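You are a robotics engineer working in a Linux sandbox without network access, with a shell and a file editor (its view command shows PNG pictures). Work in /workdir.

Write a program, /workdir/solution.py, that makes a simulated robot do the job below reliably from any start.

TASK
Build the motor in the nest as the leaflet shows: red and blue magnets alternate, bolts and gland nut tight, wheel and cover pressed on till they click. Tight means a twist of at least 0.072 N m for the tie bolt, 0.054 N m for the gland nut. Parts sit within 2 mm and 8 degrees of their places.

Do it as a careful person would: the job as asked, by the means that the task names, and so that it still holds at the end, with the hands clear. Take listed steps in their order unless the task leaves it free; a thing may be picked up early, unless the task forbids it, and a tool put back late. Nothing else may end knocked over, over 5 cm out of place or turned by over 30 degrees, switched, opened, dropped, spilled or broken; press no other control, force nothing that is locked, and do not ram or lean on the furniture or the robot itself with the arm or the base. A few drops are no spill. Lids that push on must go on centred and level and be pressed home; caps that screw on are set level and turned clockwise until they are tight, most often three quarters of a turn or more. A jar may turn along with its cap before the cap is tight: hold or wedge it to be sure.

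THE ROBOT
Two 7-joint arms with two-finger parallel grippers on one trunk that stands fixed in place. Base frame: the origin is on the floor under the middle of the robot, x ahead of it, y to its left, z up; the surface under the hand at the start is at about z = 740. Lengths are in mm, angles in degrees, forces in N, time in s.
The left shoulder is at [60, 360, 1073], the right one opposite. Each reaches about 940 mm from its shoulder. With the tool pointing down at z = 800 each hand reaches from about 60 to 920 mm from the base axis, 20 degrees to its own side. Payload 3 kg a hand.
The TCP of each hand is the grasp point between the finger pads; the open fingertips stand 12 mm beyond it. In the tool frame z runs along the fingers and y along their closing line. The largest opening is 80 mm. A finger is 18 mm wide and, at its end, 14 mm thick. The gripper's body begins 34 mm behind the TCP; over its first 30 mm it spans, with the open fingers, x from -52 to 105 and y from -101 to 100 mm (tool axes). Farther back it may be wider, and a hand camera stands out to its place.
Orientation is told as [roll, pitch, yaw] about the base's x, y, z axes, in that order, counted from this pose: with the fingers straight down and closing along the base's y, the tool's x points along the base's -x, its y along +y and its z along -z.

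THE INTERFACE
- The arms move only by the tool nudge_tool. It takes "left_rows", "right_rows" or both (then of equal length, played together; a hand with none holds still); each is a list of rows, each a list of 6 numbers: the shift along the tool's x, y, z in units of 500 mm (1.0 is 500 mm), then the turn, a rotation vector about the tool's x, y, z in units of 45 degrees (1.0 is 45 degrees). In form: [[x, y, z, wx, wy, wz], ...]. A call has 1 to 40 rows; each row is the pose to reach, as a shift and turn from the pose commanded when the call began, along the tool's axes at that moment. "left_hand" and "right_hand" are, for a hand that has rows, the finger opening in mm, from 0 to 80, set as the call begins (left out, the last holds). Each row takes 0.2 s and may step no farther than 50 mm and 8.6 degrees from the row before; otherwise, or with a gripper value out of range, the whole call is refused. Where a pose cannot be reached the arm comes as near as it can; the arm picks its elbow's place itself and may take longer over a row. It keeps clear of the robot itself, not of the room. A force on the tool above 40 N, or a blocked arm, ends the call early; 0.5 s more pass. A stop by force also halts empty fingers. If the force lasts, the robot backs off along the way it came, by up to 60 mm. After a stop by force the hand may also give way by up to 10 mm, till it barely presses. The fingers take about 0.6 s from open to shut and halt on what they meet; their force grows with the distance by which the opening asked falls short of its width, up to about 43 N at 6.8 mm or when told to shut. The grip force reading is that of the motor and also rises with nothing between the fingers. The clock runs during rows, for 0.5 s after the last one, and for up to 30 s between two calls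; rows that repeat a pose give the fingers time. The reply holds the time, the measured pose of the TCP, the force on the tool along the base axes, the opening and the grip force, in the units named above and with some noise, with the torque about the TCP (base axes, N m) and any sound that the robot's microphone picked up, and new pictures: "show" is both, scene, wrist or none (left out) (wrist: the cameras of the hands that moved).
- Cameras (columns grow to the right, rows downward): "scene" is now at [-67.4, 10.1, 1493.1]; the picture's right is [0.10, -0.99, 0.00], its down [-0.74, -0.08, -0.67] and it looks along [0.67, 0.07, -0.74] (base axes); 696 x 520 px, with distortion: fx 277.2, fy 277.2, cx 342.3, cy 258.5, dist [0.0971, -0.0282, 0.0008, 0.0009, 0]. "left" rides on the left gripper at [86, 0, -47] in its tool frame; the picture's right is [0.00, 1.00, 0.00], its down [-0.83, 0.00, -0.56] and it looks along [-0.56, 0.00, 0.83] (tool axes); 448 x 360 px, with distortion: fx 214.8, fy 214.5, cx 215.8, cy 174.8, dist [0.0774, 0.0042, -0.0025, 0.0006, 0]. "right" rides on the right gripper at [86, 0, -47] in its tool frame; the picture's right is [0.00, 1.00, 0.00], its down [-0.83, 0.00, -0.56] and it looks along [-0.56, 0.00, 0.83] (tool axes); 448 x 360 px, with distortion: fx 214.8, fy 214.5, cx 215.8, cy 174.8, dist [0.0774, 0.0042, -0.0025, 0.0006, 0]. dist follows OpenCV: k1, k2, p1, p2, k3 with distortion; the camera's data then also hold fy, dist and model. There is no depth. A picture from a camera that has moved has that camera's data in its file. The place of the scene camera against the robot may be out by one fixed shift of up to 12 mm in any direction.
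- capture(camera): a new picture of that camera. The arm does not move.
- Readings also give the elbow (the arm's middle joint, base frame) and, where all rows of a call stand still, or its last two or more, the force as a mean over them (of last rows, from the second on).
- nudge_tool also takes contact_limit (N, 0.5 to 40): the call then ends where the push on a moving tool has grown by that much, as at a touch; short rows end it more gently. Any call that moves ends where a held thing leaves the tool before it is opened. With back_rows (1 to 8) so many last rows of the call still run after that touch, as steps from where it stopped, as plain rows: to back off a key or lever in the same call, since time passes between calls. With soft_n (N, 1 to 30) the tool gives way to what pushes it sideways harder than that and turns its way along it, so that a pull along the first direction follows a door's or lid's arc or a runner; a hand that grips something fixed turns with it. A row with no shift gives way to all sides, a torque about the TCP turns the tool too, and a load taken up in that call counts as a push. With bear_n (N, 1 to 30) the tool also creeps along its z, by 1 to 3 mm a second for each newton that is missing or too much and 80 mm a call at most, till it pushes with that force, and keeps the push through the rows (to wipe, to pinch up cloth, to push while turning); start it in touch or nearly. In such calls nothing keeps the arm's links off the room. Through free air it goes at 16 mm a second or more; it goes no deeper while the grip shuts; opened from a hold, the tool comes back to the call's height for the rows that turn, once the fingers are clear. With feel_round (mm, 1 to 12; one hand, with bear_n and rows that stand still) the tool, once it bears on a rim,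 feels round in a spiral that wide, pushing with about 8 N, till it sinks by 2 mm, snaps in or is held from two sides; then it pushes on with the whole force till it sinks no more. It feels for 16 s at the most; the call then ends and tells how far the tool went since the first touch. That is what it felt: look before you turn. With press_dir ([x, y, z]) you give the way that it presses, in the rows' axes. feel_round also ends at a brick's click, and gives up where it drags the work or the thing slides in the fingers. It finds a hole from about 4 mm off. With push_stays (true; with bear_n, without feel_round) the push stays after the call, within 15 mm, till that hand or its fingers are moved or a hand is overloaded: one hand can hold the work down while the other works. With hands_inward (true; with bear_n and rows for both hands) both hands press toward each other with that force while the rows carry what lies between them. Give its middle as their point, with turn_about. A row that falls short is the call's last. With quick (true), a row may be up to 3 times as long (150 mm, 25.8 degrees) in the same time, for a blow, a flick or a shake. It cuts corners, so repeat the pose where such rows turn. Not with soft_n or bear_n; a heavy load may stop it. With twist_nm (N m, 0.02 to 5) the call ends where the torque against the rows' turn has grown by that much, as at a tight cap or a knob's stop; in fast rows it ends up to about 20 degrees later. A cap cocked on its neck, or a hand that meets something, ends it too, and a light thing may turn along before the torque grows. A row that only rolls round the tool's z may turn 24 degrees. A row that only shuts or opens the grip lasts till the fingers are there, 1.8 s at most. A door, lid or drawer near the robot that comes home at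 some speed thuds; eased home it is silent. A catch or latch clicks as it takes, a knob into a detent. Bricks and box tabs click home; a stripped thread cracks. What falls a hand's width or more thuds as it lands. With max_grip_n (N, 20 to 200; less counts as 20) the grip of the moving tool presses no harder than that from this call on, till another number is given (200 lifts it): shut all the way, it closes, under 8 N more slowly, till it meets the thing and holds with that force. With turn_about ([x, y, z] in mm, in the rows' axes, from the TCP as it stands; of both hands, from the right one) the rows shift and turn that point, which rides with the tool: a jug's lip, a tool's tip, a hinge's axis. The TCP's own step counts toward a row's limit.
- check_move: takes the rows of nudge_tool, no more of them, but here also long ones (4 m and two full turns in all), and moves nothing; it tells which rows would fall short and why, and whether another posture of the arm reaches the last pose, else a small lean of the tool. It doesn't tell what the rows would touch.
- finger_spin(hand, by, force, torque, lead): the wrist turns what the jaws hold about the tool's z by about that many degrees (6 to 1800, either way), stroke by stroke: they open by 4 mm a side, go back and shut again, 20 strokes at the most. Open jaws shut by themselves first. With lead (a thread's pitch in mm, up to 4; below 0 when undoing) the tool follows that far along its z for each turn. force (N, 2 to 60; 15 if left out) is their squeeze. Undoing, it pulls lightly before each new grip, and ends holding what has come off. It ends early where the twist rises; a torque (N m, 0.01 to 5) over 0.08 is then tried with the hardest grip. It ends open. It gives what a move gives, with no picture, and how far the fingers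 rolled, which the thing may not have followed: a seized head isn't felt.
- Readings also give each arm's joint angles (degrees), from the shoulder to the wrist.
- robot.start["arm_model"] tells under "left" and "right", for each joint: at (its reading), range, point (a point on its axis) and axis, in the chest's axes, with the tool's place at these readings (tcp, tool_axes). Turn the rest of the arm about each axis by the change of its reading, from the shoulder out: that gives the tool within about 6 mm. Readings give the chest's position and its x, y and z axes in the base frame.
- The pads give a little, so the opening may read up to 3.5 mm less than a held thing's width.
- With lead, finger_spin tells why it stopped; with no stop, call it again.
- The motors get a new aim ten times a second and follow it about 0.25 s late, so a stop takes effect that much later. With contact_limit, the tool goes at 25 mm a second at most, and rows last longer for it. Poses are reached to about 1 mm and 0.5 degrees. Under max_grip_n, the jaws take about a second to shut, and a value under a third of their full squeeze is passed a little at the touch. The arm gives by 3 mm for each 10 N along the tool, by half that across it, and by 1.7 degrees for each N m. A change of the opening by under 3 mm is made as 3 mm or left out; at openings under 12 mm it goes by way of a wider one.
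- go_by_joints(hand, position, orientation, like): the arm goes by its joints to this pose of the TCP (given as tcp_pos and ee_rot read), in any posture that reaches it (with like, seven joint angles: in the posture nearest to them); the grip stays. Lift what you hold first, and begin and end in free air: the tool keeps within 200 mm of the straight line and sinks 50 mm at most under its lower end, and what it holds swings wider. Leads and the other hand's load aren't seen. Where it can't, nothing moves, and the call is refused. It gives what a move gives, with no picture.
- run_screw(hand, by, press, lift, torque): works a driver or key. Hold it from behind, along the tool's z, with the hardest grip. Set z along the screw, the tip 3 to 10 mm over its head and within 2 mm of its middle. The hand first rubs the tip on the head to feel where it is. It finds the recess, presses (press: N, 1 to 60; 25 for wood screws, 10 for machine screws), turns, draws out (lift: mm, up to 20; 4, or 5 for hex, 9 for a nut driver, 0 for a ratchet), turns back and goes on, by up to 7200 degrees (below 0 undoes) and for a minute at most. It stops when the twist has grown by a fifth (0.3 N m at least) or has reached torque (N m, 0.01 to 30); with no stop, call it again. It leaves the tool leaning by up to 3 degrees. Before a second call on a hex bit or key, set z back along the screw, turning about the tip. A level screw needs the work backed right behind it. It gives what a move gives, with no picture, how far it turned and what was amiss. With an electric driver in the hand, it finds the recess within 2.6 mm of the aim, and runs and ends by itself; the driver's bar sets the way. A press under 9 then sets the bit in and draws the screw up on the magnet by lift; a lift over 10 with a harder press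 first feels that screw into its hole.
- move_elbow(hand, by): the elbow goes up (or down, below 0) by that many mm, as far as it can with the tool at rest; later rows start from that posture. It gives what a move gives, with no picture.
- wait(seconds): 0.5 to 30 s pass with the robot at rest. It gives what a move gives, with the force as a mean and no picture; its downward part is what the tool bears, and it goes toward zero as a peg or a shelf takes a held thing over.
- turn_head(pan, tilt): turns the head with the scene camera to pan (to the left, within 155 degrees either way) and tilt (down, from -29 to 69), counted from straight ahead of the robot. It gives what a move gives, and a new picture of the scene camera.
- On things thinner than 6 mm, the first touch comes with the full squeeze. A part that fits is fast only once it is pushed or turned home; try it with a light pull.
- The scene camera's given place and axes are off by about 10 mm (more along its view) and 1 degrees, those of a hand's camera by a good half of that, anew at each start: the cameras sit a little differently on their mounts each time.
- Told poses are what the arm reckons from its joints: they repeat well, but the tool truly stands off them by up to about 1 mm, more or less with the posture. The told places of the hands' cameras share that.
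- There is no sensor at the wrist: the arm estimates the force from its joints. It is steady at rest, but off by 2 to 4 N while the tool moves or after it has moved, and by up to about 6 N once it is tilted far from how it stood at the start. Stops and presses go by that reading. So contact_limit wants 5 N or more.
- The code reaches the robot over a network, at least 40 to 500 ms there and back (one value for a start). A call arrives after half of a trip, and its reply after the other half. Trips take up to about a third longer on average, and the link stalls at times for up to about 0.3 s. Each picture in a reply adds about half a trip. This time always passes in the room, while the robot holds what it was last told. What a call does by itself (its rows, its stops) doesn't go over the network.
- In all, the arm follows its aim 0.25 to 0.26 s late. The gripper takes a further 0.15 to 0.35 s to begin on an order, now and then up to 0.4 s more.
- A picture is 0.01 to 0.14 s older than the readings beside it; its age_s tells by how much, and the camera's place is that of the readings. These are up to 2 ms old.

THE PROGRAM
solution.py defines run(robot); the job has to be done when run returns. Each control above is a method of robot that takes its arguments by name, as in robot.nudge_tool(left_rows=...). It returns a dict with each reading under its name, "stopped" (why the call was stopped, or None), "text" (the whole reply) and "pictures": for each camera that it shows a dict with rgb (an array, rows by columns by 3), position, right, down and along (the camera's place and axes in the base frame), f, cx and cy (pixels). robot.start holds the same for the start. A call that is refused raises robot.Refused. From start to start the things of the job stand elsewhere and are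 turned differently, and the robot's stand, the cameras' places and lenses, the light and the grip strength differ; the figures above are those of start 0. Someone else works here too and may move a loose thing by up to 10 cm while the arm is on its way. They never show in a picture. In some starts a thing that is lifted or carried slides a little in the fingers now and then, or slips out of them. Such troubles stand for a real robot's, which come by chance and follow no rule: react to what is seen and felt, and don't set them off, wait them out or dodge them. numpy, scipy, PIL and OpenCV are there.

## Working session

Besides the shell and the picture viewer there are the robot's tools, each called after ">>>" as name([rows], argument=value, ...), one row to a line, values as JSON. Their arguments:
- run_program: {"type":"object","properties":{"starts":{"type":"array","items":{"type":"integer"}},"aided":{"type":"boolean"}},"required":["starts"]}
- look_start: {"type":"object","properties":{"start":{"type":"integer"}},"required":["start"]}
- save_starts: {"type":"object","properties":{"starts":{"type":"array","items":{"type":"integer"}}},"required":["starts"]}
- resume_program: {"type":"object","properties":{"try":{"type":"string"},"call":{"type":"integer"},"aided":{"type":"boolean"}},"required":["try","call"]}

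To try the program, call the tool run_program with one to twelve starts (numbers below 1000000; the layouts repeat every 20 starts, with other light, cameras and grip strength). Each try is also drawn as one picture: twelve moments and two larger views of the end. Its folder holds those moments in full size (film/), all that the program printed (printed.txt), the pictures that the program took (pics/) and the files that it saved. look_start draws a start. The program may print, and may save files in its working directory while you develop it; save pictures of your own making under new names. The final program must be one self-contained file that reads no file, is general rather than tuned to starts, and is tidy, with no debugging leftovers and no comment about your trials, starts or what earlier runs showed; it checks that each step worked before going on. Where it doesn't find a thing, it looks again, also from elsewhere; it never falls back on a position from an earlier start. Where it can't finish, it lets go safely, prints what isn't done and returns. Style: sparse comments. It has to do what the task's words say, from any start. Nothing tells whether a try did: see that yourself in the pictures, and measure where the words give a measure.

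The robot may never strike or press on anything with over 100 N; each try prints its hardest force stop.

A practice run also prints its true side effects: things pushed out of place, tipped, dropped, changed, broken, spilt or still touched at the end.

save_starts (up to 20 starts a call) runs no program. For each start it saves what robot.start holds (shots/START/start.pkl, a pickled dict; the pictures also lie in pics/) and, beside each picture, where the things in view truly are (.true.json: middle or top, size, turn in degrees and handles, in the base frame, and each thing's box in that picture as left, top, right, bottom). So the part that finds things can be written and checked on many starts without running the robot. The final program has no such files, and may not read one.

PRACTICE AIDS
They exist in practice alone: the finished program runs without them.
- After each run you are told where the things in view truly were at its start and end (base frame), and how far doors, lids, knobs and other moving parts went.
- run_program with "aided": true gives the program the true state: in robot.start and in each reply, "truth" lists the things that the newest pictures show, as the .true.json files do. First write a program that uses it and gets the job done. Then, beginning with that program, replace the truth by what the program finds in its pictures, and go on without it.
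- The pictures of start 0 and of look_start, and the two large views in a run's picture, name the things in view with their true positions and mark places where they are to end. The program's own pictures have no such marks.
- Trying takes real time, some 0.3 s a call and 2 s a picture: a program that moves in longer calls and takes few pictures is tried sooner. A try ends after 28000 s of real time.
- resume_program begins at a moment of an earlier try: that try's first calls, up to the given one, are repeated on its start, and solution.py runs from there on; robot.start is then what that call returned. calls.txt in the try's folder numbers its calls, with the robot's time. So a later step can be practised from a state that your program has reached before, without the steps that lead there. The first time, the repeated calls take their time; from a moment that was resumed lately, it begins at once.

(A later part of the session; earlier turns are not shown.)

```bash
cd /workdir/dev; cat v3_arm.py v4_bench.py
```

```text
# ---------------------------------------------------------------- arms

TABLE = 740.0
MOUNT = pose(85.8, 0, -47.3) @ pose(yaw=90, roll=-34.27)
WRIST_BACK, WRIST_OUT, UPPER_ARM, FOREARM, STRETCH = 207.0, 88.0, 326.6, 392.8, 712.0

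# The hand in the tool's frame.
PALM = Shape(Slab(box(22, 101), -64, -34), Slab(box(11, 20, -41), -64, -34), Slab(box(18, 16, 88), -75, -33),
             Slab(box(25, 8, 47), -80, -58))
CUFF = Shape(Slab(box(32, 103), -105, -64), Slab(box(11, 20, -41), -105, -64), Slab(Disc(50), -265, -105))
HAND_SKIN = np.vstack([PALM.skin(11), CUFF.skin(30)])


@functools.lru_cache(None)
def fingers(gap, grown=0.0):
    steps = ((9, 0, 14.6, 6, 12), (9, 0, 18, -6, 6), (9.5, 4, 21, -14, -6), (10.5, 4, 26, -34, -14))
    return Shape(*(Slab(box(a + grown, (outer - inner) / 2 + grown, 0, side * (gap + inner + outer) / 2), z0, z1 + grown / 2)
                   for side in (-1, 1) for a, inner, outer, z0, z1 in steps))


def hand_at(T, gap):
    return [(shape, T) for shape in (fingers(round(gap), 1.0), PALM, CUFF)]


def heading(T):
    return yaw_of(T @ DOWN)


def lean(T):
    return tilt_of(T @ DOWN)


class Trouble(Exception):
    """A step did not go as it should; it may be tried again."""


class Arm:
    """One arm. Its poses are in the frame that its camera's reported place defines."""

    def __init__(self, robot, side):
        self.robot, self.side = robot, side
        self.sign = 1 if side == "left" else -1
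        start = robot.start
        model = start["arm_model"][side]
        chest, axes = np.array(start["chest position"]), np.array(start["chest axes"])
        self.pivots, self.axes = chest + model["point"] @ axes, model["axis"] @ axes
        self.zero, self.limits, self.shoulder = np.array(model["at"]), np.array(model["range"]).T, self.pivots[0]
        self.end = pose(*chest + model["tcp"] @ axes)
        self.end[:3, :3] = Rotation.from_matrix((model["tool_axes"] @ axes).T).as_matrix()
        self.home = pose(360, self.sign * 380, 1090) @ DOWN
        self.fix, self.shift, self.bias = np.eye(4), np.zeros(3), np.zeros(3)
        self.part = self.grasp = self.hold = None
        self.clicks, self.cramped = 0, False
        self.read(start)
        self.aim = self.told.copy()
        self.opening = self.gap

    def read(self, reply):
        key = self.side + "_"
        roll, pitch, yaw = reply[key + "ee_rot"]
        self.told = pose(*reply[key + "tcp_pos"], yaw, roll, pitch) @ DOWN
        self.force = np.array(reply[key + "contact_force"], float)
        self.gap, self.joints = reply[key + "finger_gap"], np.array(reply[key + "joint angles"])
        self.reply = reply
        self.clicks += any("heard" in line and ("click" in line or "snap" in line) for line in reply["text"].splitlines())
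        return reply

    @property
    def tool(self):
        return shifted(self.told, *-self.bias)

    @property
    def target(self):
        return shifted(self.aim, *-self.bias)

    @property
    def load(self):
        """The pose of the part in the hand."""
        return self.tool @ inv(self.grasp)

    def chain(self, joints):
        """The tool's pose and the joints' pivots and axes at these angles."""
        turns = Rotation.from_rotvec(self.axes * (joints - self.zero)[:, None], degrees=True).as_matrix()
        T, pivots, axes = np.eye(4), [], []
        for turn, pivot, axis in zip(turns, self.pivots, self.axes):
            pivots.append(apply(T, pivot))
            axes.append(T[:3, :3] @ axis)
            T = T @ np.block([[turn, (pivot - turn @ pivot)[:, None]], [0, 0, 0, 1]])
        return T @ self.end, np.array(pivots), np.array(axes)

    def posture(self, T):
        """Joint angles for this pose with the elbow well up, or None."""
        joints = easy = np.array([-self.sign * self.bearing(T), 10, 0, 115, 0, 60, np.clip(self.swing(T), -190, 100)])
        stiff = 0.002 * np.array([0.3, 0.1, 2.0, 0.1, 0.5, 0.1, 0.02])
        for _ in range(40):
            now, pivots, axes = self.chain(joints)
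            J = np.vstack([np.radians(np.cross(axes, now[:3, 3] - pivots)).T, 4 * axes.T])
            error = np.r_[T[:3, 3] - now[:3, 3], 4 * untwist(T @ inv(now))[3:]]
            step = np.linalg.solve(J.T @ J + np.diag(stiff + 0.02), J.T @ error + stiff * (easy - joints))
            joints = np.clip(joints + step / max(1, np.abs(step).max() / 25), self.limits[0] + 6, self.limits[1] - 6)
            if np.abs(step).max() < 0.3:
                break
        return joints if np.linalg.norm(error) < 3 else None

    def bearing(self, T):
        return np.degrees(np.arctan2(T[..., 1, 3] - self.shoulder[1], T[..., 0, 3] - self.shoulder[0]))

    def swing(self, T):
        """The last joint's angle for this pose, about: it can go from -209 to 119."""
        return wrap(self.sign * (heading(T) - self.bearing(T)) + 45) - 45

    def wrist(self, T):
        axis = T[..., :3, 2]
        centre = T[..., :3, 3] - WRIST_BACK * axis
        back = self.shoulder - centre
        return centre + WRIST_OUT * unit(back - (back * axis).sum(-1, keepdims=True) * axis)

    def stretch(self, T):
        return np.linalg.norm(self.wrist(T) - self.shoulder, axis=-1)

    def bend(self, T):
        """The sixth joint's angle for this pose with the elbow up, about: it can go down to -33."""
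        d, axis = self.wrist(T) - self.shoulder, T[..., :3, 2]
        far, out = np.linalg.norm(d, axis=-1), np.hypot(d[..., 0], d[..., 1])
        forearm = np.arctan2(out, d[..., 2]) + np.arccos(np.clip((FOREARM ** 2 + far ** 2 - UPPER_ARM ** 2) / (2 * FOREARM * far), -1, 1))
        return wrap(np.degrees(np.arctan2((axis * d)[..., :2].sum(-1) / out, axis[..., 2]) - forearm) - 12.1)

    def strain(self, T):
        """How awkward the pose is for this arm; endless where it is out of reach."""
        stretch, swing, across = self.stretch(T), np.abs(self.swing(T) + 45), -self.sign * T[..., 1, 3]
        cost = (0.4 * np.maximum(0, stretch - 690) + 0.004 * stretch + 0.015 * np.abs(self.swing(T))
                + 0.1 * np.maximum(0, swing - 128) + 0.02 * np.maximum(0, across))
        free = (across < 110 + 0.6 * np.maximum(0, T[..., 0, 3] - 430)) & (self.bend(T) > -28)
        return np.where((stretch > 195) & (stretch < STRETCH) & (swing < 152) & free, cost, np.inf)

    def body(self, poses):
        """Points on the hand and under the wrist and forearm."""
        poses = np.asarray(poses)
        wrist = self.wrist(poses)
        back = unit(self.shoulder - wrist)
        side = np.cross(back, UP)
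        under = [wrist + back * b + side * s + UP * (z + 0.25 * b) for b in (0, 50, 100, 150)
                 for s, z in ((-85, -30), (-55, -55), (-25, -65), (0, -65), (25, -65), (55, -55), (85, -30))]
        return np.concatenate([spread(poses, HAND_SKIN), np.stack(under, 1)], 1)

    def drawn_in(self, T, spare=4.0):
        """The pose, moved level toward the shoulder as far as the reach demands."""
        back = unit(np.r_[self.shoulder[:2] - T[:2, 3], 0])
        for _ in range(3):
            T = shifted(T, *back * max(0.0, self.stretch(T) - STRETCH + spare))
        return T

    def leaned(self, T, pivot, spare=6.0):
        """The pose, leaned about the pivot toward the shoulder as far as the reach demands."""
        axis = unit(np.cross(UP, self.shoulder - pivot))
        for angle in np.arange(0, 45, 0.5):
            P = about(pivot, axis * angle) @ T
            if self.stretch(P) < STRETCH - spare:
                break
        return P

    def between(self, A, B, step=40.0, turn=7.5):
        """Poses from A to B, turning the way that the wrist allows."""
        spin = self.sign * (self.swing(B) - self.swing(A)) + self.bearing(B) - self.bearing(A)
        lean_a, lean_b = (untwist(pose(yaw=-heading(T)) @ T @ DOWN)[3:] for T in (A, B))
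        if abs(wrap(spin)) < 12:
            spin = wrap(spin)
        angle = abs(spin) * (1 + np.radians(max(lean(A), lean(B))) / 3) + np.linalg.norm(lean_b - lean_a)
        n = int(max(1, np.ceil(np.linalg.norm(B[:3, 3] - A[:3, 3]) / step), np.ceil(angle / turn)))
        return [pose(*A[:3, 3] + s * (B[:3, 3] - A[:3, 3]), heading(A) + s * spin)
                @ twist(np.r_[0, 0, 0, lean_a + s * (lean_b - lean_a)]) @ DOWN for s in np.arange(1, n + 1) / n]

    def rows(self, poses):
        steps = [untwist(inv(self.aim) @ shifted(T, *self.bias)) for T in poses]
        return [[float(v) for v in np.r_[s[:3] / 500, s[3:] / 45]] for s in steps]

    def reaches(self, *poses):
        """Whether the robot can go through these poses from where it stands."""
        way = [P for A, B in zip((self.target, *poses), poses) for P in self.between(A, B, 250, 50)]
        return "short" not in self.robot.check_move(**{self.side + "_rows": self.rows(way)})["text"]

    def call(self, name, **arguments):
        """A control that leaves the arm where it has come to."""
        reply = self.read(getattr(self.robot, name)(hand=self.side, **arguments))
        self.aim = self.told.copy()
        self.check_hold()
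        return reply

    def play(self, poses, gap=None, rest=0, show=False, **options):
        """Runs through the poses; returns the reason if the arm was stopped on the way."""
        poses = [shifted(T, *self.bias) for T in poses]
        poses += [poses[-1]] * rest
        if gap is not None:
            self.opening = options[self.side + "_hand"] = float(np.clip(gap, 0, 80))
        stopped = None
        while poses and not stopped:
            steps = [untwist(inv(self.aim) @ T) for T in poses[:40]]
            n = next((i for i, s in enumerate(steps) if np.linalg.norm(s[3:]) > 120), len(steps))
            if show and n == len(poses):
                options["show"] = "wrist"
            options[self.side + "_rows"] = [[float(v) for v in np.r_[s[:3] / 500, s[3:] / 45]] for s in steps[:n]]
            stopped = self.read(self.robot.nudge_tool(**options))["stopped"]
            options.pop(self.side + "_hand", None)
            self.aim, poses = poses[n - 1], poses[n:]
            miss = untwist(inv(self.aim) @ self.told)
            if not stopped and (np.linalg.norm(miss[:3]) > 16 or np.linalg.norm(miss[3:]) > 8) and "bear_n" not in options:
                stopped, self.cramped = "fell short", True
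        if stopped or "bear_n" in options:
            self.aim = self.told.copy()
        elif rest >= 2 and np.linalg.norm(self.force) < 5 and "contact_limit" not in options:
            self.aim = self.aim @ twist(miss * (0.8, 0.8, 0.8, 0.5, 0.5, 0.5))
        self.check_hold()
        return stopped

    def check_hold(self):
        if self.part and (self.gap < max(1.0, 0.3 * self.hold.width) or "left the tool" in (self.reply["stopped"] or "")):
            part, self.part = self.part, None
            part.pose, part.lost = self.load, True
            raise Trouble(f"the {part.name} slipped out of the {self.side} hand")

    def move(self, T, step=40.0, **options):
        return self.play(self.between(self.target, T, step), **options)

    def swing_to(self, T):
        """Goes to T by the joints, which also puts the elbow up again."""
        goal = shifted(T, *self.bias)
        angles = Rotation.from_matrix((goal @ DOWN)[:3, :3]).as_euler("xyz", degrees=True)
        like, self.cramped = self.posture(T), False
        return self.call("go_by_joints", position=goal[:3, 3].tolist(), orientation=angles.tolist(),
                         **({} if like is None else {"like": like.tolist()}))["stopped"]

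    def lift_elbow(self):
        """Brings the elbow up again where it has drifted to a side."""
        pivots = self.chain(self.joints)[1]
        axis, out = unit(pivots[5] - pivots[0]), pivots[3] - pivots[0]
        out -= axis * (out @ axis)
        droop, aim = np.linalg.norm(out) * np.hypot(*axis[:2]) - out[2], self.aim
        if droop > (40 if self.part else 12):
            self.call("move_elbow", by=float(droop))
            self.aim = aim

    def grip(self, gap, rest=3, **options):
        return self.play([self.target], gap=gap, rest=rest, **options)

    def bear(self, force, rest, **options):
        """Pushes straight down with that force."""
        way = {"press_dir": (-self.aim[2, :3]).tolist()} if lean(self.aim) > 2 else {}
        return self.play([self.target], rest=rest, bear_n=force, **way, **options)

    def view(self):
        """The picture that came with the last reply, or a new one."""
        if self.side not in (self.reply.get("pictures") or {}):
            self.play([self.target], rest=2, show=True)
        view = View(self.reply["pictures"][self.side], self.fix, self.shift)
        view.tool = view.told @ inv(MOUNT)
        view.blockers = [(fingers(round(self.gap), 1.0), view.tool)]
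        self.bias += 0.7 * (self.told[:3, 3] - view.tool[:3, 3] - self.bias)
        return view


# ---------------------------------------------------------------- moving about the bench

class Bench:
    """What is known to stand where, and moves that keep clear of it."""

    def __init__(self, robot):
        self.robot = robot
        self.arms = [Arm(robot, "left"), Arm(robot, "right")]
        self.parts = kit()
        self.nest = self.leaflet = None

    def other(self, arm):
        return self.arms[arm is self.arms[0]]

    def things(self, *without):
        return [(shape, self.nest) for shape in FIXTURES] + [
            (p.shape, p.pose) for p in self.parts.values() if p.pose is not None and p not in without]

    def props(self):
        return [(PROPS, self.nest), (LEAFLET, self.nest @ pose(180) if self.leaflet is None else self.leaflet)]

    def around(self, point, *without):
        return [(shape, T) for shape, T in self.things(*without) if shape.distance(apply(inv(T), point)) < 130]

    def goal(self, part):
        """Where the part belongs, judged from the part that it goes onto."""
        T = self.nest @ part.seat
        if part.onto:
            base = self.parts[part.onto]
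            seat = self.nest @ base.seat
            turn = yaw_of(inv(seat) @ base.pose)
            B = base.pose @ pose(yaw=-turn + (wrap(turn, base.period) if base.period else 0))
            T = shifted(B, z=seat[2, 3] - B[2, 3]) @ inv(base.seat) @ part.seat
        return T

    def rise(self, points, side, above, *without):
        """How far each set of points has to rise to clear all things by these margins."""
        x, y, z = np.moveaxis(points, -1, 0)
        need = TABLE + above - z
        low, high = points.min((0, 1)), points.max((0, 1))
        for shape, T in self.things(*without) + self.props() + [(WALLS, self.nest)]:
            for slab in shape.slabs:
                corners = apply(T, slab.points)
                a, b = corners.min(0) - side, corners.max(0) + (side, side, above)
                if (b < low).any() or (a[:2] > high[:2]).any():
                    continue
                near = (z < b[2]) & (x > a[0]) & (x < b[0]) & (y > a[1]) & (y < b[1])
                if near.any():
                    near[near] = hull(corners).outside(points[near]) < side
                    need[near] = np.maximum(need[near], b[2] - z[near])
        return need.max(-1)

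    def bulk(self, arm, poses, gap):
        """Points on the hand, its fingers and its load at these poses."""
        points = [fingers(round(gap)).skin(8)]
        if arm.part:
            points.append(apply(inv(arm.grasp), arm.part.shape.skin(8)))
        return np.concatenate([arm.body(poses), spread(poses, np.vstack(points))], 1)

    def route(self, arm, T, gap):
        """Rows that go up, across and down to T; a load is carried no higher than it must be."""
        A = arm.target
        line = np.array([A] + arm.between(A, T, 10.0, 2.5))
        floor = 25 if arm.part or apart(A, T) < 130 else 135
        poses, z = line, line[:, 2, 3].copy()
        if arm.part and apart(A, T) > 60:
            z[1:-1] = z.min()
        along = np.linspace(0, max(apart(A, T), 4.0 * len(line)), len(line))
        fall = np.maximum(0, np.abs(along[:, None] - along) - 20)
        for _ in range(3):
            poses = np.array([arm.drawn_in(shifted(P, z=h - P[2, 3]), 0) for P, h in zip(line, z)])
            points = self.bulk(arm, poses, gap)
            need = np.maximum(self.rise(points, 12, 14), TABLE + floor - points[..., 2].min(1))
            if arm.part:
                need = np.maximum(need, self.rise(spread(poses @ inv(arm.grasp), arm.part.shape.points), 28, 20))
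            z = ((z + np.maximum(need, 0))[None] - fall).max(1)
            z = np.minimum(np.maximum.accumulate(z), np.maximum.accumulate(z[::-1])[::-1])
            if need.max() < 1:
                break
        if z.max() > max(TABLE + 480, A[2, 3] + 1, T[2, 3] + 1):
            raise Trouble(f"the {arm.side} hand has no free way")
        poses = [arm.drawn_in(shifted(P, z=h - P[2, 3]), 0) for P, h in zip(line, z)]
        step = 30.0 if arm.part else 45.0
        rows = arm.between(A, poses[0], step / 2) + poses[:1] if z[0] > A[2, 3] + 1 else [A]
        for P, following in zip(poses, poses[1:] + [None]):
            jump = following is not None and untwist(inv(rows[-1]) @ following)
            if following is None or np.linalg.norm(jump[:3]) > step or np.linalg.norm(jump[3:]) > 7.7:
                rows += arm.between(rows[-1], P, 48.0, 8.4)
        return rows + (poses[-1:] * 2 + arm.between(poses[-1], T, step / 2) if z[-1] > T[2, 3] + 1 else [T])

    def travel(self, arm, T, gap=None, **options):
        arm.lift_elbow()
        rows = self.route(arm, T, max(arm.gap, gap or 0))
        if gap is not None and gap > arm.opening + 1:
            rows = self.clear_first(arm, rows, gap)
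        stopped = arm.play(rows, gap=gap, **options)
        if stopped:
            raise Trouble(f"the {arm.side} arm was stopped on its way ({stopped})")

    def clear_first(self, arm, rows, gap):
        """Plays the rows up to where the fingers have room to open that far, and returns the rest."""
        tight = self.rise(spread([arm.target] + rows, fingers(round(gap)).skin(8)), 4, 4) > 0
        n = min(int(np.argmin(tight)), len(rows) - 1)
        if n:
            arm.play(rows[:n])
        return rows[n:]

    def stand_back(self):
        for arm in self.arms:
            arm.move(shifted(arm.target, z=max(0, 1085 - arm.target[2, 3])), gap=80)
            arm.swing_to(arm.home)

    def send_home(self, arm):
        hang = max(0, apply(inv(arm.grasp), arm.part.shape.points)[:, 2].max() - 12) if arm.part else 0
        home = shifted(arm.home, z=hang)
        if arm.cramped or np.abs(untwist(inv(home) @ arm.tool)).max() > 20:
            if arm.target[2, 3] < 1040 + hang:
                above = arm.drawn_in(pose(*arm.target[:2, 3], 1060 + hang, heading(arm.target)) @ DOWN, 15)
                if arm.play(self.route(arm, above, arm.gap)):
                    arm.move(shifted(arm.target, z=above[2, 3] - arm.target[2, 3]))
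            if arm.tool[2, 3] < 1020 + hang:
                raise Trouble(f"the {arm.side} arm cannot get clear")
            arm.swing_to(home)

    def look(self, arm, T, gap=None):
        if arm.cramped or abs(arm.joints[2]) > 70:
            self.send_home(arm)
        self.travel(arm, T, gap, rest=3, show=True)
        return arm.view()

    def viewpoint(self, arm, point, facing, height=115.0, slant=22.0, *without):
        """A free pose in reach from which the camera sees the point from about that direction and height."""
        poses, costs, things = [], [], self.around(point, *without)
        for turn, extra, less in itertools.product((0, 25, -25, 50, -50, 90, -90), (0, 25, 55, 100, 160), (0, 16)):
            h = height + extra
            ahead = MOUNT[0, 3] - h * np.tan(np.radians(slant - less))
            T = arm.leaned(pose(*point, facing + turn) @ pose(ahead, 0, h + MOUNT[2, 3]) @ DOWN, point)
            poses.append(T)
            costs.append(0.6 * abs(turn) + 0.4 * extra + 0.5 * less + 0.3 * lean(T) + 0.5 * arm.strain(T))
        costs = np.where(self.rise(self.bulk(arm, poses, 80), 15, 16) > 0, np.inf, costs)
        order = [i for i in np.argsort(costs) if np.isfinite(costs[i])]
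        if not order:
            raise Trouble(f"the {arm.side} hand cannot get a view")
        open_ones = (i for i in order if unhidden(np.array([point]), (poses[i] @ MOUNT)[:3, 3], things)[0])
        return poses[next(open_ones, order[0])]

    def sideways(self, arm, T):
        """The direction square to the pose's that leaves the wrist most room."""
        return heading(T) - arm.sign * 90 * np.sign(arm.swing(T) + 45)
```

```bash
cd /workdir/dev; cat v5_sight.py
```

```text
# ---------------------------------------------------------------- seeing

LEVELS = (2, 4.5, 7, 10, 14, *range(18, 160, 4))


def attitudes(part, cloud, upright):
    """The turns in which to try the part on a cloud."""
    period = part.plug[1] if part.plug else part.period
    level = [pose(yaw=a) for a in range(0, period or 1, 10)]
    if upright:
        return level
    offsets = cloud - cloud.mean(0)
    x, y, z = np.linalg.eigh(offsets.T @ offsets)[1][:, -1]
    along, slope = np.degrees(np.arctan2(y, x)), np.degrees(np.arccos(np.clip(z, -1, 1)))
    axes = [(along + a, 90) for a in range(0, 180 if part.flips else 360, 12)] + [(along, slope), (along + 180, 180 - slope)]
    axes += [(a, tilt) for a in range(0, 360, 30) for tilt in ((25, 55) if part.flips else (25, 55, 125, 155))]
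    turns = [pose(yaw=a, pitch=tilt) @ pose(yaw=spin) for a, tilt in axes
             for spin in range(0, period or 1, 90 if tilt == 90 or period > 90 else 30)]
    return turns + level + ([] if part.flips else [R @ pose(roll=180) for R in level])


class Sight(Bench):
    def find_nest(self):
        """A first place for the nest, from the pale fixtures on the green mat in the scene camera's picture."""
        g = lattice(450, 6.0)
        tops = np.max([np.where(s.outline.outside(g) < -3, s.z1, 0) for shape in FIXTURES for s in shape.slabs], 0)
        gap = np.min([s.outline.outside(g) for shape in FIXTURES for s in shape.slabs], 0)
        pale, green = (g + tops[:, None] * UP)[tops > 0][::4], g[(gap > 8) & (gap < 30) & (g[:, 0] < 60)][::8]
        shifts = lattice(260, 5.0) + (640, 50, TABLE)
        for pan, tilt in ((0, 48), (12, 42), (-12, 54)):
            view = View(self.robot.turn_head(pan=pan, tilt=tilt)["pictures"]["scene"])
            red = view.tint[..., 0] - np.median(sample(view.tint[..., 0], view.project(shifts[None, ::7])))
            red, found = np.clip(red / 0.25, 0, 1), []
            for yaw in range(-12, 13, 3):
                on, off = (sample(red, view.project(shifts[:, None] + apply(pose(yaw=yaw), p))).mean(1) for p in (pale, green))
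                found.append(((on - off).max(), *shifts[(on - off).argmax()], yaw))
            score, *place = max(found)
            if score > 0.45:
                return pose(*place)
        raise Trouble("the nest is not in sight")

    def find_leaflet(self, views):
        """Its foot is where none of the views shows the mat."""
        step, g = 4.0, lattice(520, 4.0)
        bare = np.zeros(len(g), bool)
        for view in views:
            uv = view.project(apply(self.nest, g))
            mat = np.median(view.tint[view.tint[..., 0] < np.percentile(view.tint[..., 0], 25)], 0)
            bare |= (np.linalg.norm(sample(view.tint, uv) - mat, axis=-1) < 0.12) & view.within(uv)
        bare = bare.reshape(261, 261).T.astype(np.float32)
        inside, outside = (box(200 + d, 210 + d, 200).rim(12)[0] for d in (-4, 4))
        shifts, found = lattice(200, step)[:, :2] + (220, 0), []
        for yaw in range(-30, 31, 2):
            a, b = (sample(bare, (shifts[:, None] + p[p[:, 0] < 120] @ pose(yaw=yaw)[:2, :2].T) / step + 130).mean(1)
                    for p in (outside, inside))
            found.append(((a - b).max(), *shifts[(a - b).argmax()], 0, yaw))
        score, *place = max(found)
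        if score > 0.4:
            self.leaflet = self.nest @ pose(*place)

    def on_bench(self, points):
        x, y, _ = np.moveaxis(apply(inv(self.nest), points), -1, 0)
        return (x > -335) & (x < 400) & (np.abs(y) < 628)

    def strangers(self, view):
        """For each pixel: 1 where something unknown shows, -1 on the bare mat or a bare fixture, 0 where it is not told."""
        fixtures = [(shape, self.nest) for shape in FIXTURES]
        known = view.outline(self.things()[len(FIXTURES):] + view.blockers + self.props(), 2)
        known |= view.outline([(NEST_PLATE, self.nest)], 2) & ~view.outline([(Shape(NEST.slabs[1]), self.nest)], -2)
        near, within = view.outline(fixtures, 3), view.outline(fixtures, -2) & ~known
        uv = np.mgrid[:view.size[1]:4, :view.size[0]:4][::-1].transpose(1, 2, 0) + 1.5
        known |= ~np.kron(self.on_bench(view.on_level(uv, TABLE)).reshape(uv.shape[:2]), np.ones((4, 4), bool))
        bare = ~known & ~near
        mat = np.median(view.tint[bare], 0) if bare.sum() > 3000 else np.array([-0.25, -0.2])
        pale = np.median(view.tint[within], 0) - mat if within.sum() > 300 else np.array([0.3, -0.07])
        off = view.tint - mat
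        off -= (near * np.clip(off @ pale / (pale @ pale), 0, 1.1))[..., None] * pale
        return np.where(known, 0, np.where(np.linalg.norm(off, axis=2) > 0.135, 1, -1)).astype(np.int8)

    def lumps(self, views, centre, span, step, heights):
        """Clouds of points, largest first, at which the views agree that something unknown stands."""
        points = lattice(span, step, heights) + (*centre[:2], TABLE)
        masks = [cv2.dilate(self.strangers(view).astype(np.float32), np.ones((2, 2))) for view in views]

        def votes(q):
            return np.array([sample(mask, uv) * view.within(uv) for mask, view, uv in
                             ((m, v, v.project(q)) for m, v in zip(masks, views))])

        kept = np.concatenate([(votes(q) > 0.4).sum(0) >= 2 for q in np.array_split(points, 20)]) & self.on_bench(points)
        things = self.things() + self.props()
        for shape, T in things:
            kept[kept] = shape.distance(apply(inv(T), points[kept])) > 1
        q = points[kept]
        vote = votes(q)
        for row, view in zip(vote, views):
            row[row != 0] *= unhidden(q[row != 0], view.camera[:3, 3], things)
        kept[kept] = (vote > 0.4).sum(0) >= 2 + 3 * (vote < -0.6).sum(0)
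        side = int(np.sqrt(len(points) / len(heights)))
        labels, count = ndimage.label(kept.reshape(side, side, -1), np.ones((3, 3, 3)))
        clouds = [points[kept][labels.ravel()[kept] == i + 1] for i in range(count)]
        return sorted(clouds, key=len, reverse=True)

    def overview(self, arm, height=300):
        """Pictures of this arm's half of the bench."""
        self.send_home(self.other(arm))
        views = []
        for x, y, turn in ((-200, 130, 0), (-200, 400, 0), (60, 420, 0), (80, 130, 0), (-30, 330, -90), (-30, 250, 90)):
            T = pose(*apply(self.nest, (x, arm.sign * y, height)), turn * arm.sign) @ DOWN
            views.append(self.look(arm, arm.drawn_in(T, 12), 80))
        return views

    def calibrate(self, arm):
        """Finds how the hand's camera sits, and the nest as this arm sees it; returns an overview."""
        self.send_home(self.other(arm))
        views = []
        for turn, height, ahead, tip in ((0, 230, -60, 0), (0, 160, -15, 0), (95, 160, -15, 0), (-80, 160, -15, 0),
                                         (-80, 175, -15, 20), (-80, 175, -15, -18), (-170, 160, -15, 0), (-170, 215, 20, 0)):
            centre = pose(*self.nest[:2, 3], TABLE + 40, arm.bearing(self.nest) + arm.sign * turn)
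            views.append(self.look(arm, arm.drawn_in(centre @ pose(pitch=tip) @ pose(ahead, 0, height - 40) @ DOWN), 80))
            if len(views) == 1 and arm is self.arms[0]:
                self.nest = scan(views, NEST, [self.nest], lattice(66, 2.0), blur=1.6)[0][1]
        marks = np.array([(0, 0, 40), (40, 40, 40), (-40, 40, 40), (0, -40, 40)])
        seen = [view.project(apply(scan([view], NEST, [self.nest], lattice(26, 2.0), blur=1.6)[0][1], marks)) for view in views]
        sigma = np.array([6, 6, 6, 0.8, 0.8, 0.8, 20, 20, 0.7, 3])

        def place(x, view):
            return inv(view.told @ twist(x[:6])) @ self.nest @ pose(*x[6:])

        def misfit(x):
            return np.concatenate([(v.pixels(apply(place(x, v), marks)) - uv).ravel() / 2 for v, uv in zip(views, seen)]
                                  + [x / sigma])

        first = least_squares(misfit, np.zeros(10), loss="cauchy").x
        first = refine(views, NEST, place, np.zeros(10), sigma / 4, (), (7, 5, 4, 3, 2), first, 0.15).x
        overview = self.overview(arm)
        fit = refine(views + overview, NEST, place, np.zeros(10), sigma / 4, (), (3, 2, 1.5, 1.5), first, 0.15)
        if fit.score < 0.4:
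            raise Trouble(f"the {arm.side} camera could not be checked against the nest")
        arm.fix, found = twist(fit.x[:6]), self.nest @ pose(*fit.x[6:])
        if arm is self.arms[0]:
            self.nest = shifted(found, z=TABLE - found[2, 3])
        change = self.nest[:3, 3] - found[:3, 3]
        arm.shift, arm.bias = arm.shift + change, arm.bias - change
        for view in overview:
            view.correct(arm.fix, change)
        return overview

    def look_round(self, point, height, count, *without):
        """Views of the point from up to four sides, by the arm that is best placed."""
        arm = min(self.arms, key=lambda a: np.linalg.norm(a.shoulder - point) + 0.15 * np.linalg.norm(a.tool[:3, 3] - point))
        self.send_home(self.other(arm))
        facing = arm.bearing(pose(*point))
        return [self.look(arm, self.viewpoint(arm, point, facing + arm.sign * turn, height, 22, *without), 80)
                for turn in ((0, -90, -170, 85) if count < 4 else (85, 0, -90, -170))[:count]]

    def recognise(self, part, views, cloud, upright):
        """The pose at the cloud in which the part matches the views best."""
        centre, others = cloud.mean(0), self.around(cloud.mean(0), part)
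        poses = np.array([pose(*centre) @ R @ pose(*-part.shape.middle) for R in attitudes(part, cloud, upright)])
        poses[:, 2, 3] += TABLE - spread(poses, part.shape.points)[..., 2].min(1)
        ups = self.rise(spread(poses, part.shape.skin(6)), -2, 0, part)
        poses = [*poses, *(shifted(T, z=up) for T, up in zip(poses, ups) if up > 1.5)]
        found = [T for _, T in scan(views, part.shape, poses, lattice(24 if upright else 10, 1.5), others)]
        resting = [T for T in found if abs(wrap(tilt_of(T), 90)) < 0.5][:2 if upright else 6]
        fits = [settle(views, part.shape, T, (2, 2, 0.2, 0.6, 0.6, 5), others) for T in resting]
        for T in [] if upright else found[:6]:
            fits.append(settle(views, part.shape, T, (2, 2, 2, 8, 8, 8), others, windows=(5, 4, 3, 2, 1.5, 1.5)))
            fits[-1].score -= 0.06
        best = max(fits, key=lambda fit: fit.score)
        told = np.concatenate([self.strangers(view)[view.outline([(part.shape, best.pose)])] for view in views])
        best.score *= min(1, 3 * (told > 0).sum() / max(30, (told != 0).sum()))
        return best

    def examine(self, cloud):
        """Views from close by of a thing that may lie anyhow, and its cloud as they show it."""
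        for _ in range(2):
            centre = cloud.mean(0)
            views = self.look_round(centre, 150, 3)
            cloud = max(self.lumps(views, centre, 90, 2.5, LEVELS) or [cloud],
                        key=lambda near: np.exp(-np.linalg.norm(near - centre, axis=1) / 15).sum())
            if np.linalg.norm(cloud.mean(0) - centre) < 25:
                break
        return views, cloud

    def identify(self, parts, clouds, views, upright):
        """Looks at one cloud after another till each of the parts has turned up; returns those that have not."""
        fits, best = [], []
        for cloud in clouds:
            try:
                close, cloud = (self.look_round(np.r_[cloud.mean(0)[:2], TABLE + 15], 200, 2), cloud) if upright else self.examine(cloud)
            except Trouble:
                continue
            fits.append([(self.recognise(part, close, cloud, upright), close) for part in parts])
            scores = np.array([[fit.score for fit, _ in row] for row in fits])
            best = [(parts[j], *fits[i][j]) for i, j in zip(*linear_sum_assignment(scores, True)) if scores[i, j] > 0.36]
            if len(best) == len(parts) and min(fit.score for _, fit, _ in best) > 0.5:
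                break
        for part, fit, _ in best:
            part.pose, part.lost = fit.pose, False
        for part, _, close in best:
            if part.plug:
                part.oriented = upright
                part.oriented = self.orient(part, close + views)
        return [part for part in parts if part.pose is None or part.lost]

    def orient(self, part, views):
        """Turns the part's pose to where its white connector shows; false if the views do not tell."""
        middle, period = part.plug
        spot = np.array([(0, y, z) for y in (-4, 0, 4) for z in (-2, 2)]) + middle
        others = [(Shape(part.shape.slabs[0]), part.pose), *self.around(part.middle, part)]
        flips = [np.eye(4), part.flip][:1 + (part.shape is STATOR and not part.oriented)]

        def shine(T):
            rgb = np.vstack([view.colours(apply(T, spot), others, view.image) for view in views])
            return max(1.0, np.median(2 * rgb[:, 0] - rgb[:, 1])) if len(rgb) > 3 else 0.0

        faces = sorted((max((part.pose @ pose(yaw=turn) @ F for F in flips), key=shine) for turn in range(0, 360, period)), key=shine)
        least, *_, second, first = map(shine, faces)
        sure = first > (1.25 * second + 4 if least else 1.8 * second + 10)
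        if sure:
            part.pose = faces[-1]
        return sure

    def redness(self, views, points):
        """Well over 0 where these points look red, well under 0 where they look blue."""
        tints = np.vstack([view.colours(points, (), view.tint) for view in views])
        return float(np.median(tints @ (1, -1))) if len(tints) else 0.0

    def in_slot(self, magnet, views):
        """Whether the magnet's end shows in its colour, flush with the rotor."""
        rotor = self.parts["rotor"].pose
        grey = apply(rotor, [(*c, 77.3) for d in (8, 9, 10) for c in corners(d)])
        end = apply(self.goal(magnet), [(x, 0, 30.3) for x in range(-3, 4)])
        views = [view for view in views if unhidden(end[3:4], view.camera[:3, 3], [(Shape(*ROTOR.slabs[3:]), rotor)])[0]]
        return bool(views) and (self.redness(views, end) - self.redness(views, grey) - 0.05) * magnet.colour > 0.25

    def follow(self, part, views, others):
        """Corrects the pose of a part in the motor, which may have been pushed or turned a little."""
        turns = [part.pose @ pose(yaw=a) for a in (range(-21, 22, 3) if part.shape is ROTOR else (0,))]
        found = scan(views, part.shape, turns, lattice(1, 0.5), others)
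        T = max(found, key=lambda f: f[0] - 0.001 * abs(yaw_of(inv(part.pose) @ f[1])))[1]
        T = settle(views, part.shape, T, (0.4, 0.4, 0.3, 0.5, 0.5, 2), others, windows=(3, 2, 1.5, 1.5)).pose
        part.pose = shifted(T, z=part.pose[2, 3] - T[2, 3])

    def survey(self):
        self.stand_back()
        self.nest = self.find_nest()
        views = [view for arm in self.arms for view in self.calibrate(arm)]
        self.find_leaflet(views)
        for part in self.parts.values():
            part.pose = None if part.home is None else self.nest @ part.home
        missing = [part for part in self.parts.values() if part.pose is None]
        for height in (None, 340, 270):
            views = [view for arm in self.arms for view in self.overview(arm, height)] if height else views
            clouds = self.lumps(views, self.nest[:3, 3], 640, 4, (3, 9, 16, 26, 40, 56, 72))[:len(missing) + 5]
            clouds[:len(missing)] = sorted(clouds[:len(missing)], key=lambda cloud: cloud[0, 1])
            missing = self.identify(missing, clouds, views, height != 270)
            if not missing:
                return
        raise Trouble(f"the {missing[0].name} was not found")

    def find(self, part):
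        """Looks for a lost part: round where it was last, then all over the bench."""
        last = part.pose
        middle = apply(last, part.shape.middle)
        try:
            views = self.look_round(np.r_[middle[:2], TABLE + 20], 210, 4, part)
            for place in (part.seat, part.home):
                part.pose = last if place is None else self.goal(part) if place is part.seat else self.nest @ place
                slotted = part.shape is MAGNET and place is part.seat
                if place is not None and np.linalg.norm((part.middle - middle)[:2]) < 70 and (
                        self.in_slot(part, views) if slotted else self.confirm(part, views, 3, 0.5)):
                    part.lost = False
                    return
            for span, step, height in ((150, 2.5, 0), (640, 4, 300), (640, 4, 260)):
                part.pose = None
                if height:
                    views = [view for arm in self.arms for view in self.overview(arm, height)]
                clouds = self.lumps(views, self.nest[:3, 3] if height else middle, span, step,
                                    LEVELS[:5] + LEVELS[5:21:2] if height else LEVELS)
                if not self.identify([part], clouds[:5], views, False):
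                    return
        finally:
            part.pose = last if part.lost else part.pose
        raise Trouble(f"the {part.name} was not found")

    def face(self, part):
        """The point of the part to aim the camera at."""
        points = apply(part.pose, part.shape.points)
        return np.r_[part.middle[:2], max(part.middle[2], points[:, 2].max() - 20)]

    def confirm(self, part, views, span, least=0.3, keep=False):
        """Corrects the part's pose from the views, unless it is to be kept; false if they do not show it within the span."""
        others = self.around(part.middle, part)
        turns = (-6, -3, 0, 3, 6) if part.period and part.shape.radius > 20 and span > 3 else (0,)
        T = scan(views, part.shape, [part.pose @ pose(yaw=a) for a in turns], lattice(span, 1.0), others)[0][1]
        fit = settle(views, part.shape, T, (1.5, 1.5, 0.5, 0.6, 0.6, 3), others, windows=(3, 2, 1.5, 1.5))
        if fit.score > least and not keep:
            part.pose = fit.pose
        return fit.score > least

    def check_grasp(self, arm, view, doubt=False):
        """Corrects the grasp for what the part has moved in the fingers; false if the view does not show it there."""
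        shape, others = arm.part.shape, self.around(arm.load[:3, 3])

        def fitted(grasp, sigma):
            fit = refine([view], shape, lambda x, _: inv(view.camera) @ view.tool @ twist(x) @ inv(grasp), np.zeros(6), sigma,
                         others, (3, 2, 1.5, 1.5), slack=0.15)
            fit.pose = grasp @ inv(twist(fit.x))
            return fit

        tight, pads = (0.25, 0.3, 1.0, 0.7, 1.2, 0.5), lattice(8, 4)[:, [0, 2, 1]] + (0, 0, 3.5)
        fits = [fitted(arm.grasp, tight)]
        if doubt or fits[0].score < 0.4:
            for pitches, aside, most, sigma in ((range(-45, 46, 3), 12, 6, (1, 0.3, 1, 0.7, 2, 0.5)), ((0,), 0, 1, tight)):
                turns = [view.tool @ pose(pitch=a) @ inv(arm.grasp) for a in pitches]
                slides = np.array([(x, 0, z) for x in range(-aside, aside + 1) for z in range(-5, 32)]) @ view.tool[:3, :3].T
                grasps = [inv(T) @ view.tool for _, T in scan([view], shape, turns, slides, others)[:most]]
                fits += [fitted(G, sigma) for G in grasps if shape.distance(apply(G, pads)).min() < 0.5]

        def worth(fit):
            moved = untwist(inv(arm.grasp) @ fit.pose)
            price = 0.06 * (fit is not fits[0]) + 0.02 * min(4, abs(moved[0])) + 0.001 * abs(moved[4])
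            return fit.score * min(1, fit.count / max(1, fits[0].count)) ** 0.5 - price

        best = max(fits, key=worth)
        if worth(best) > 0.25:
            arm.grasp = best.pose
        self.verdict = best, fits[1:]
        return arm.grasp is best.pose
```

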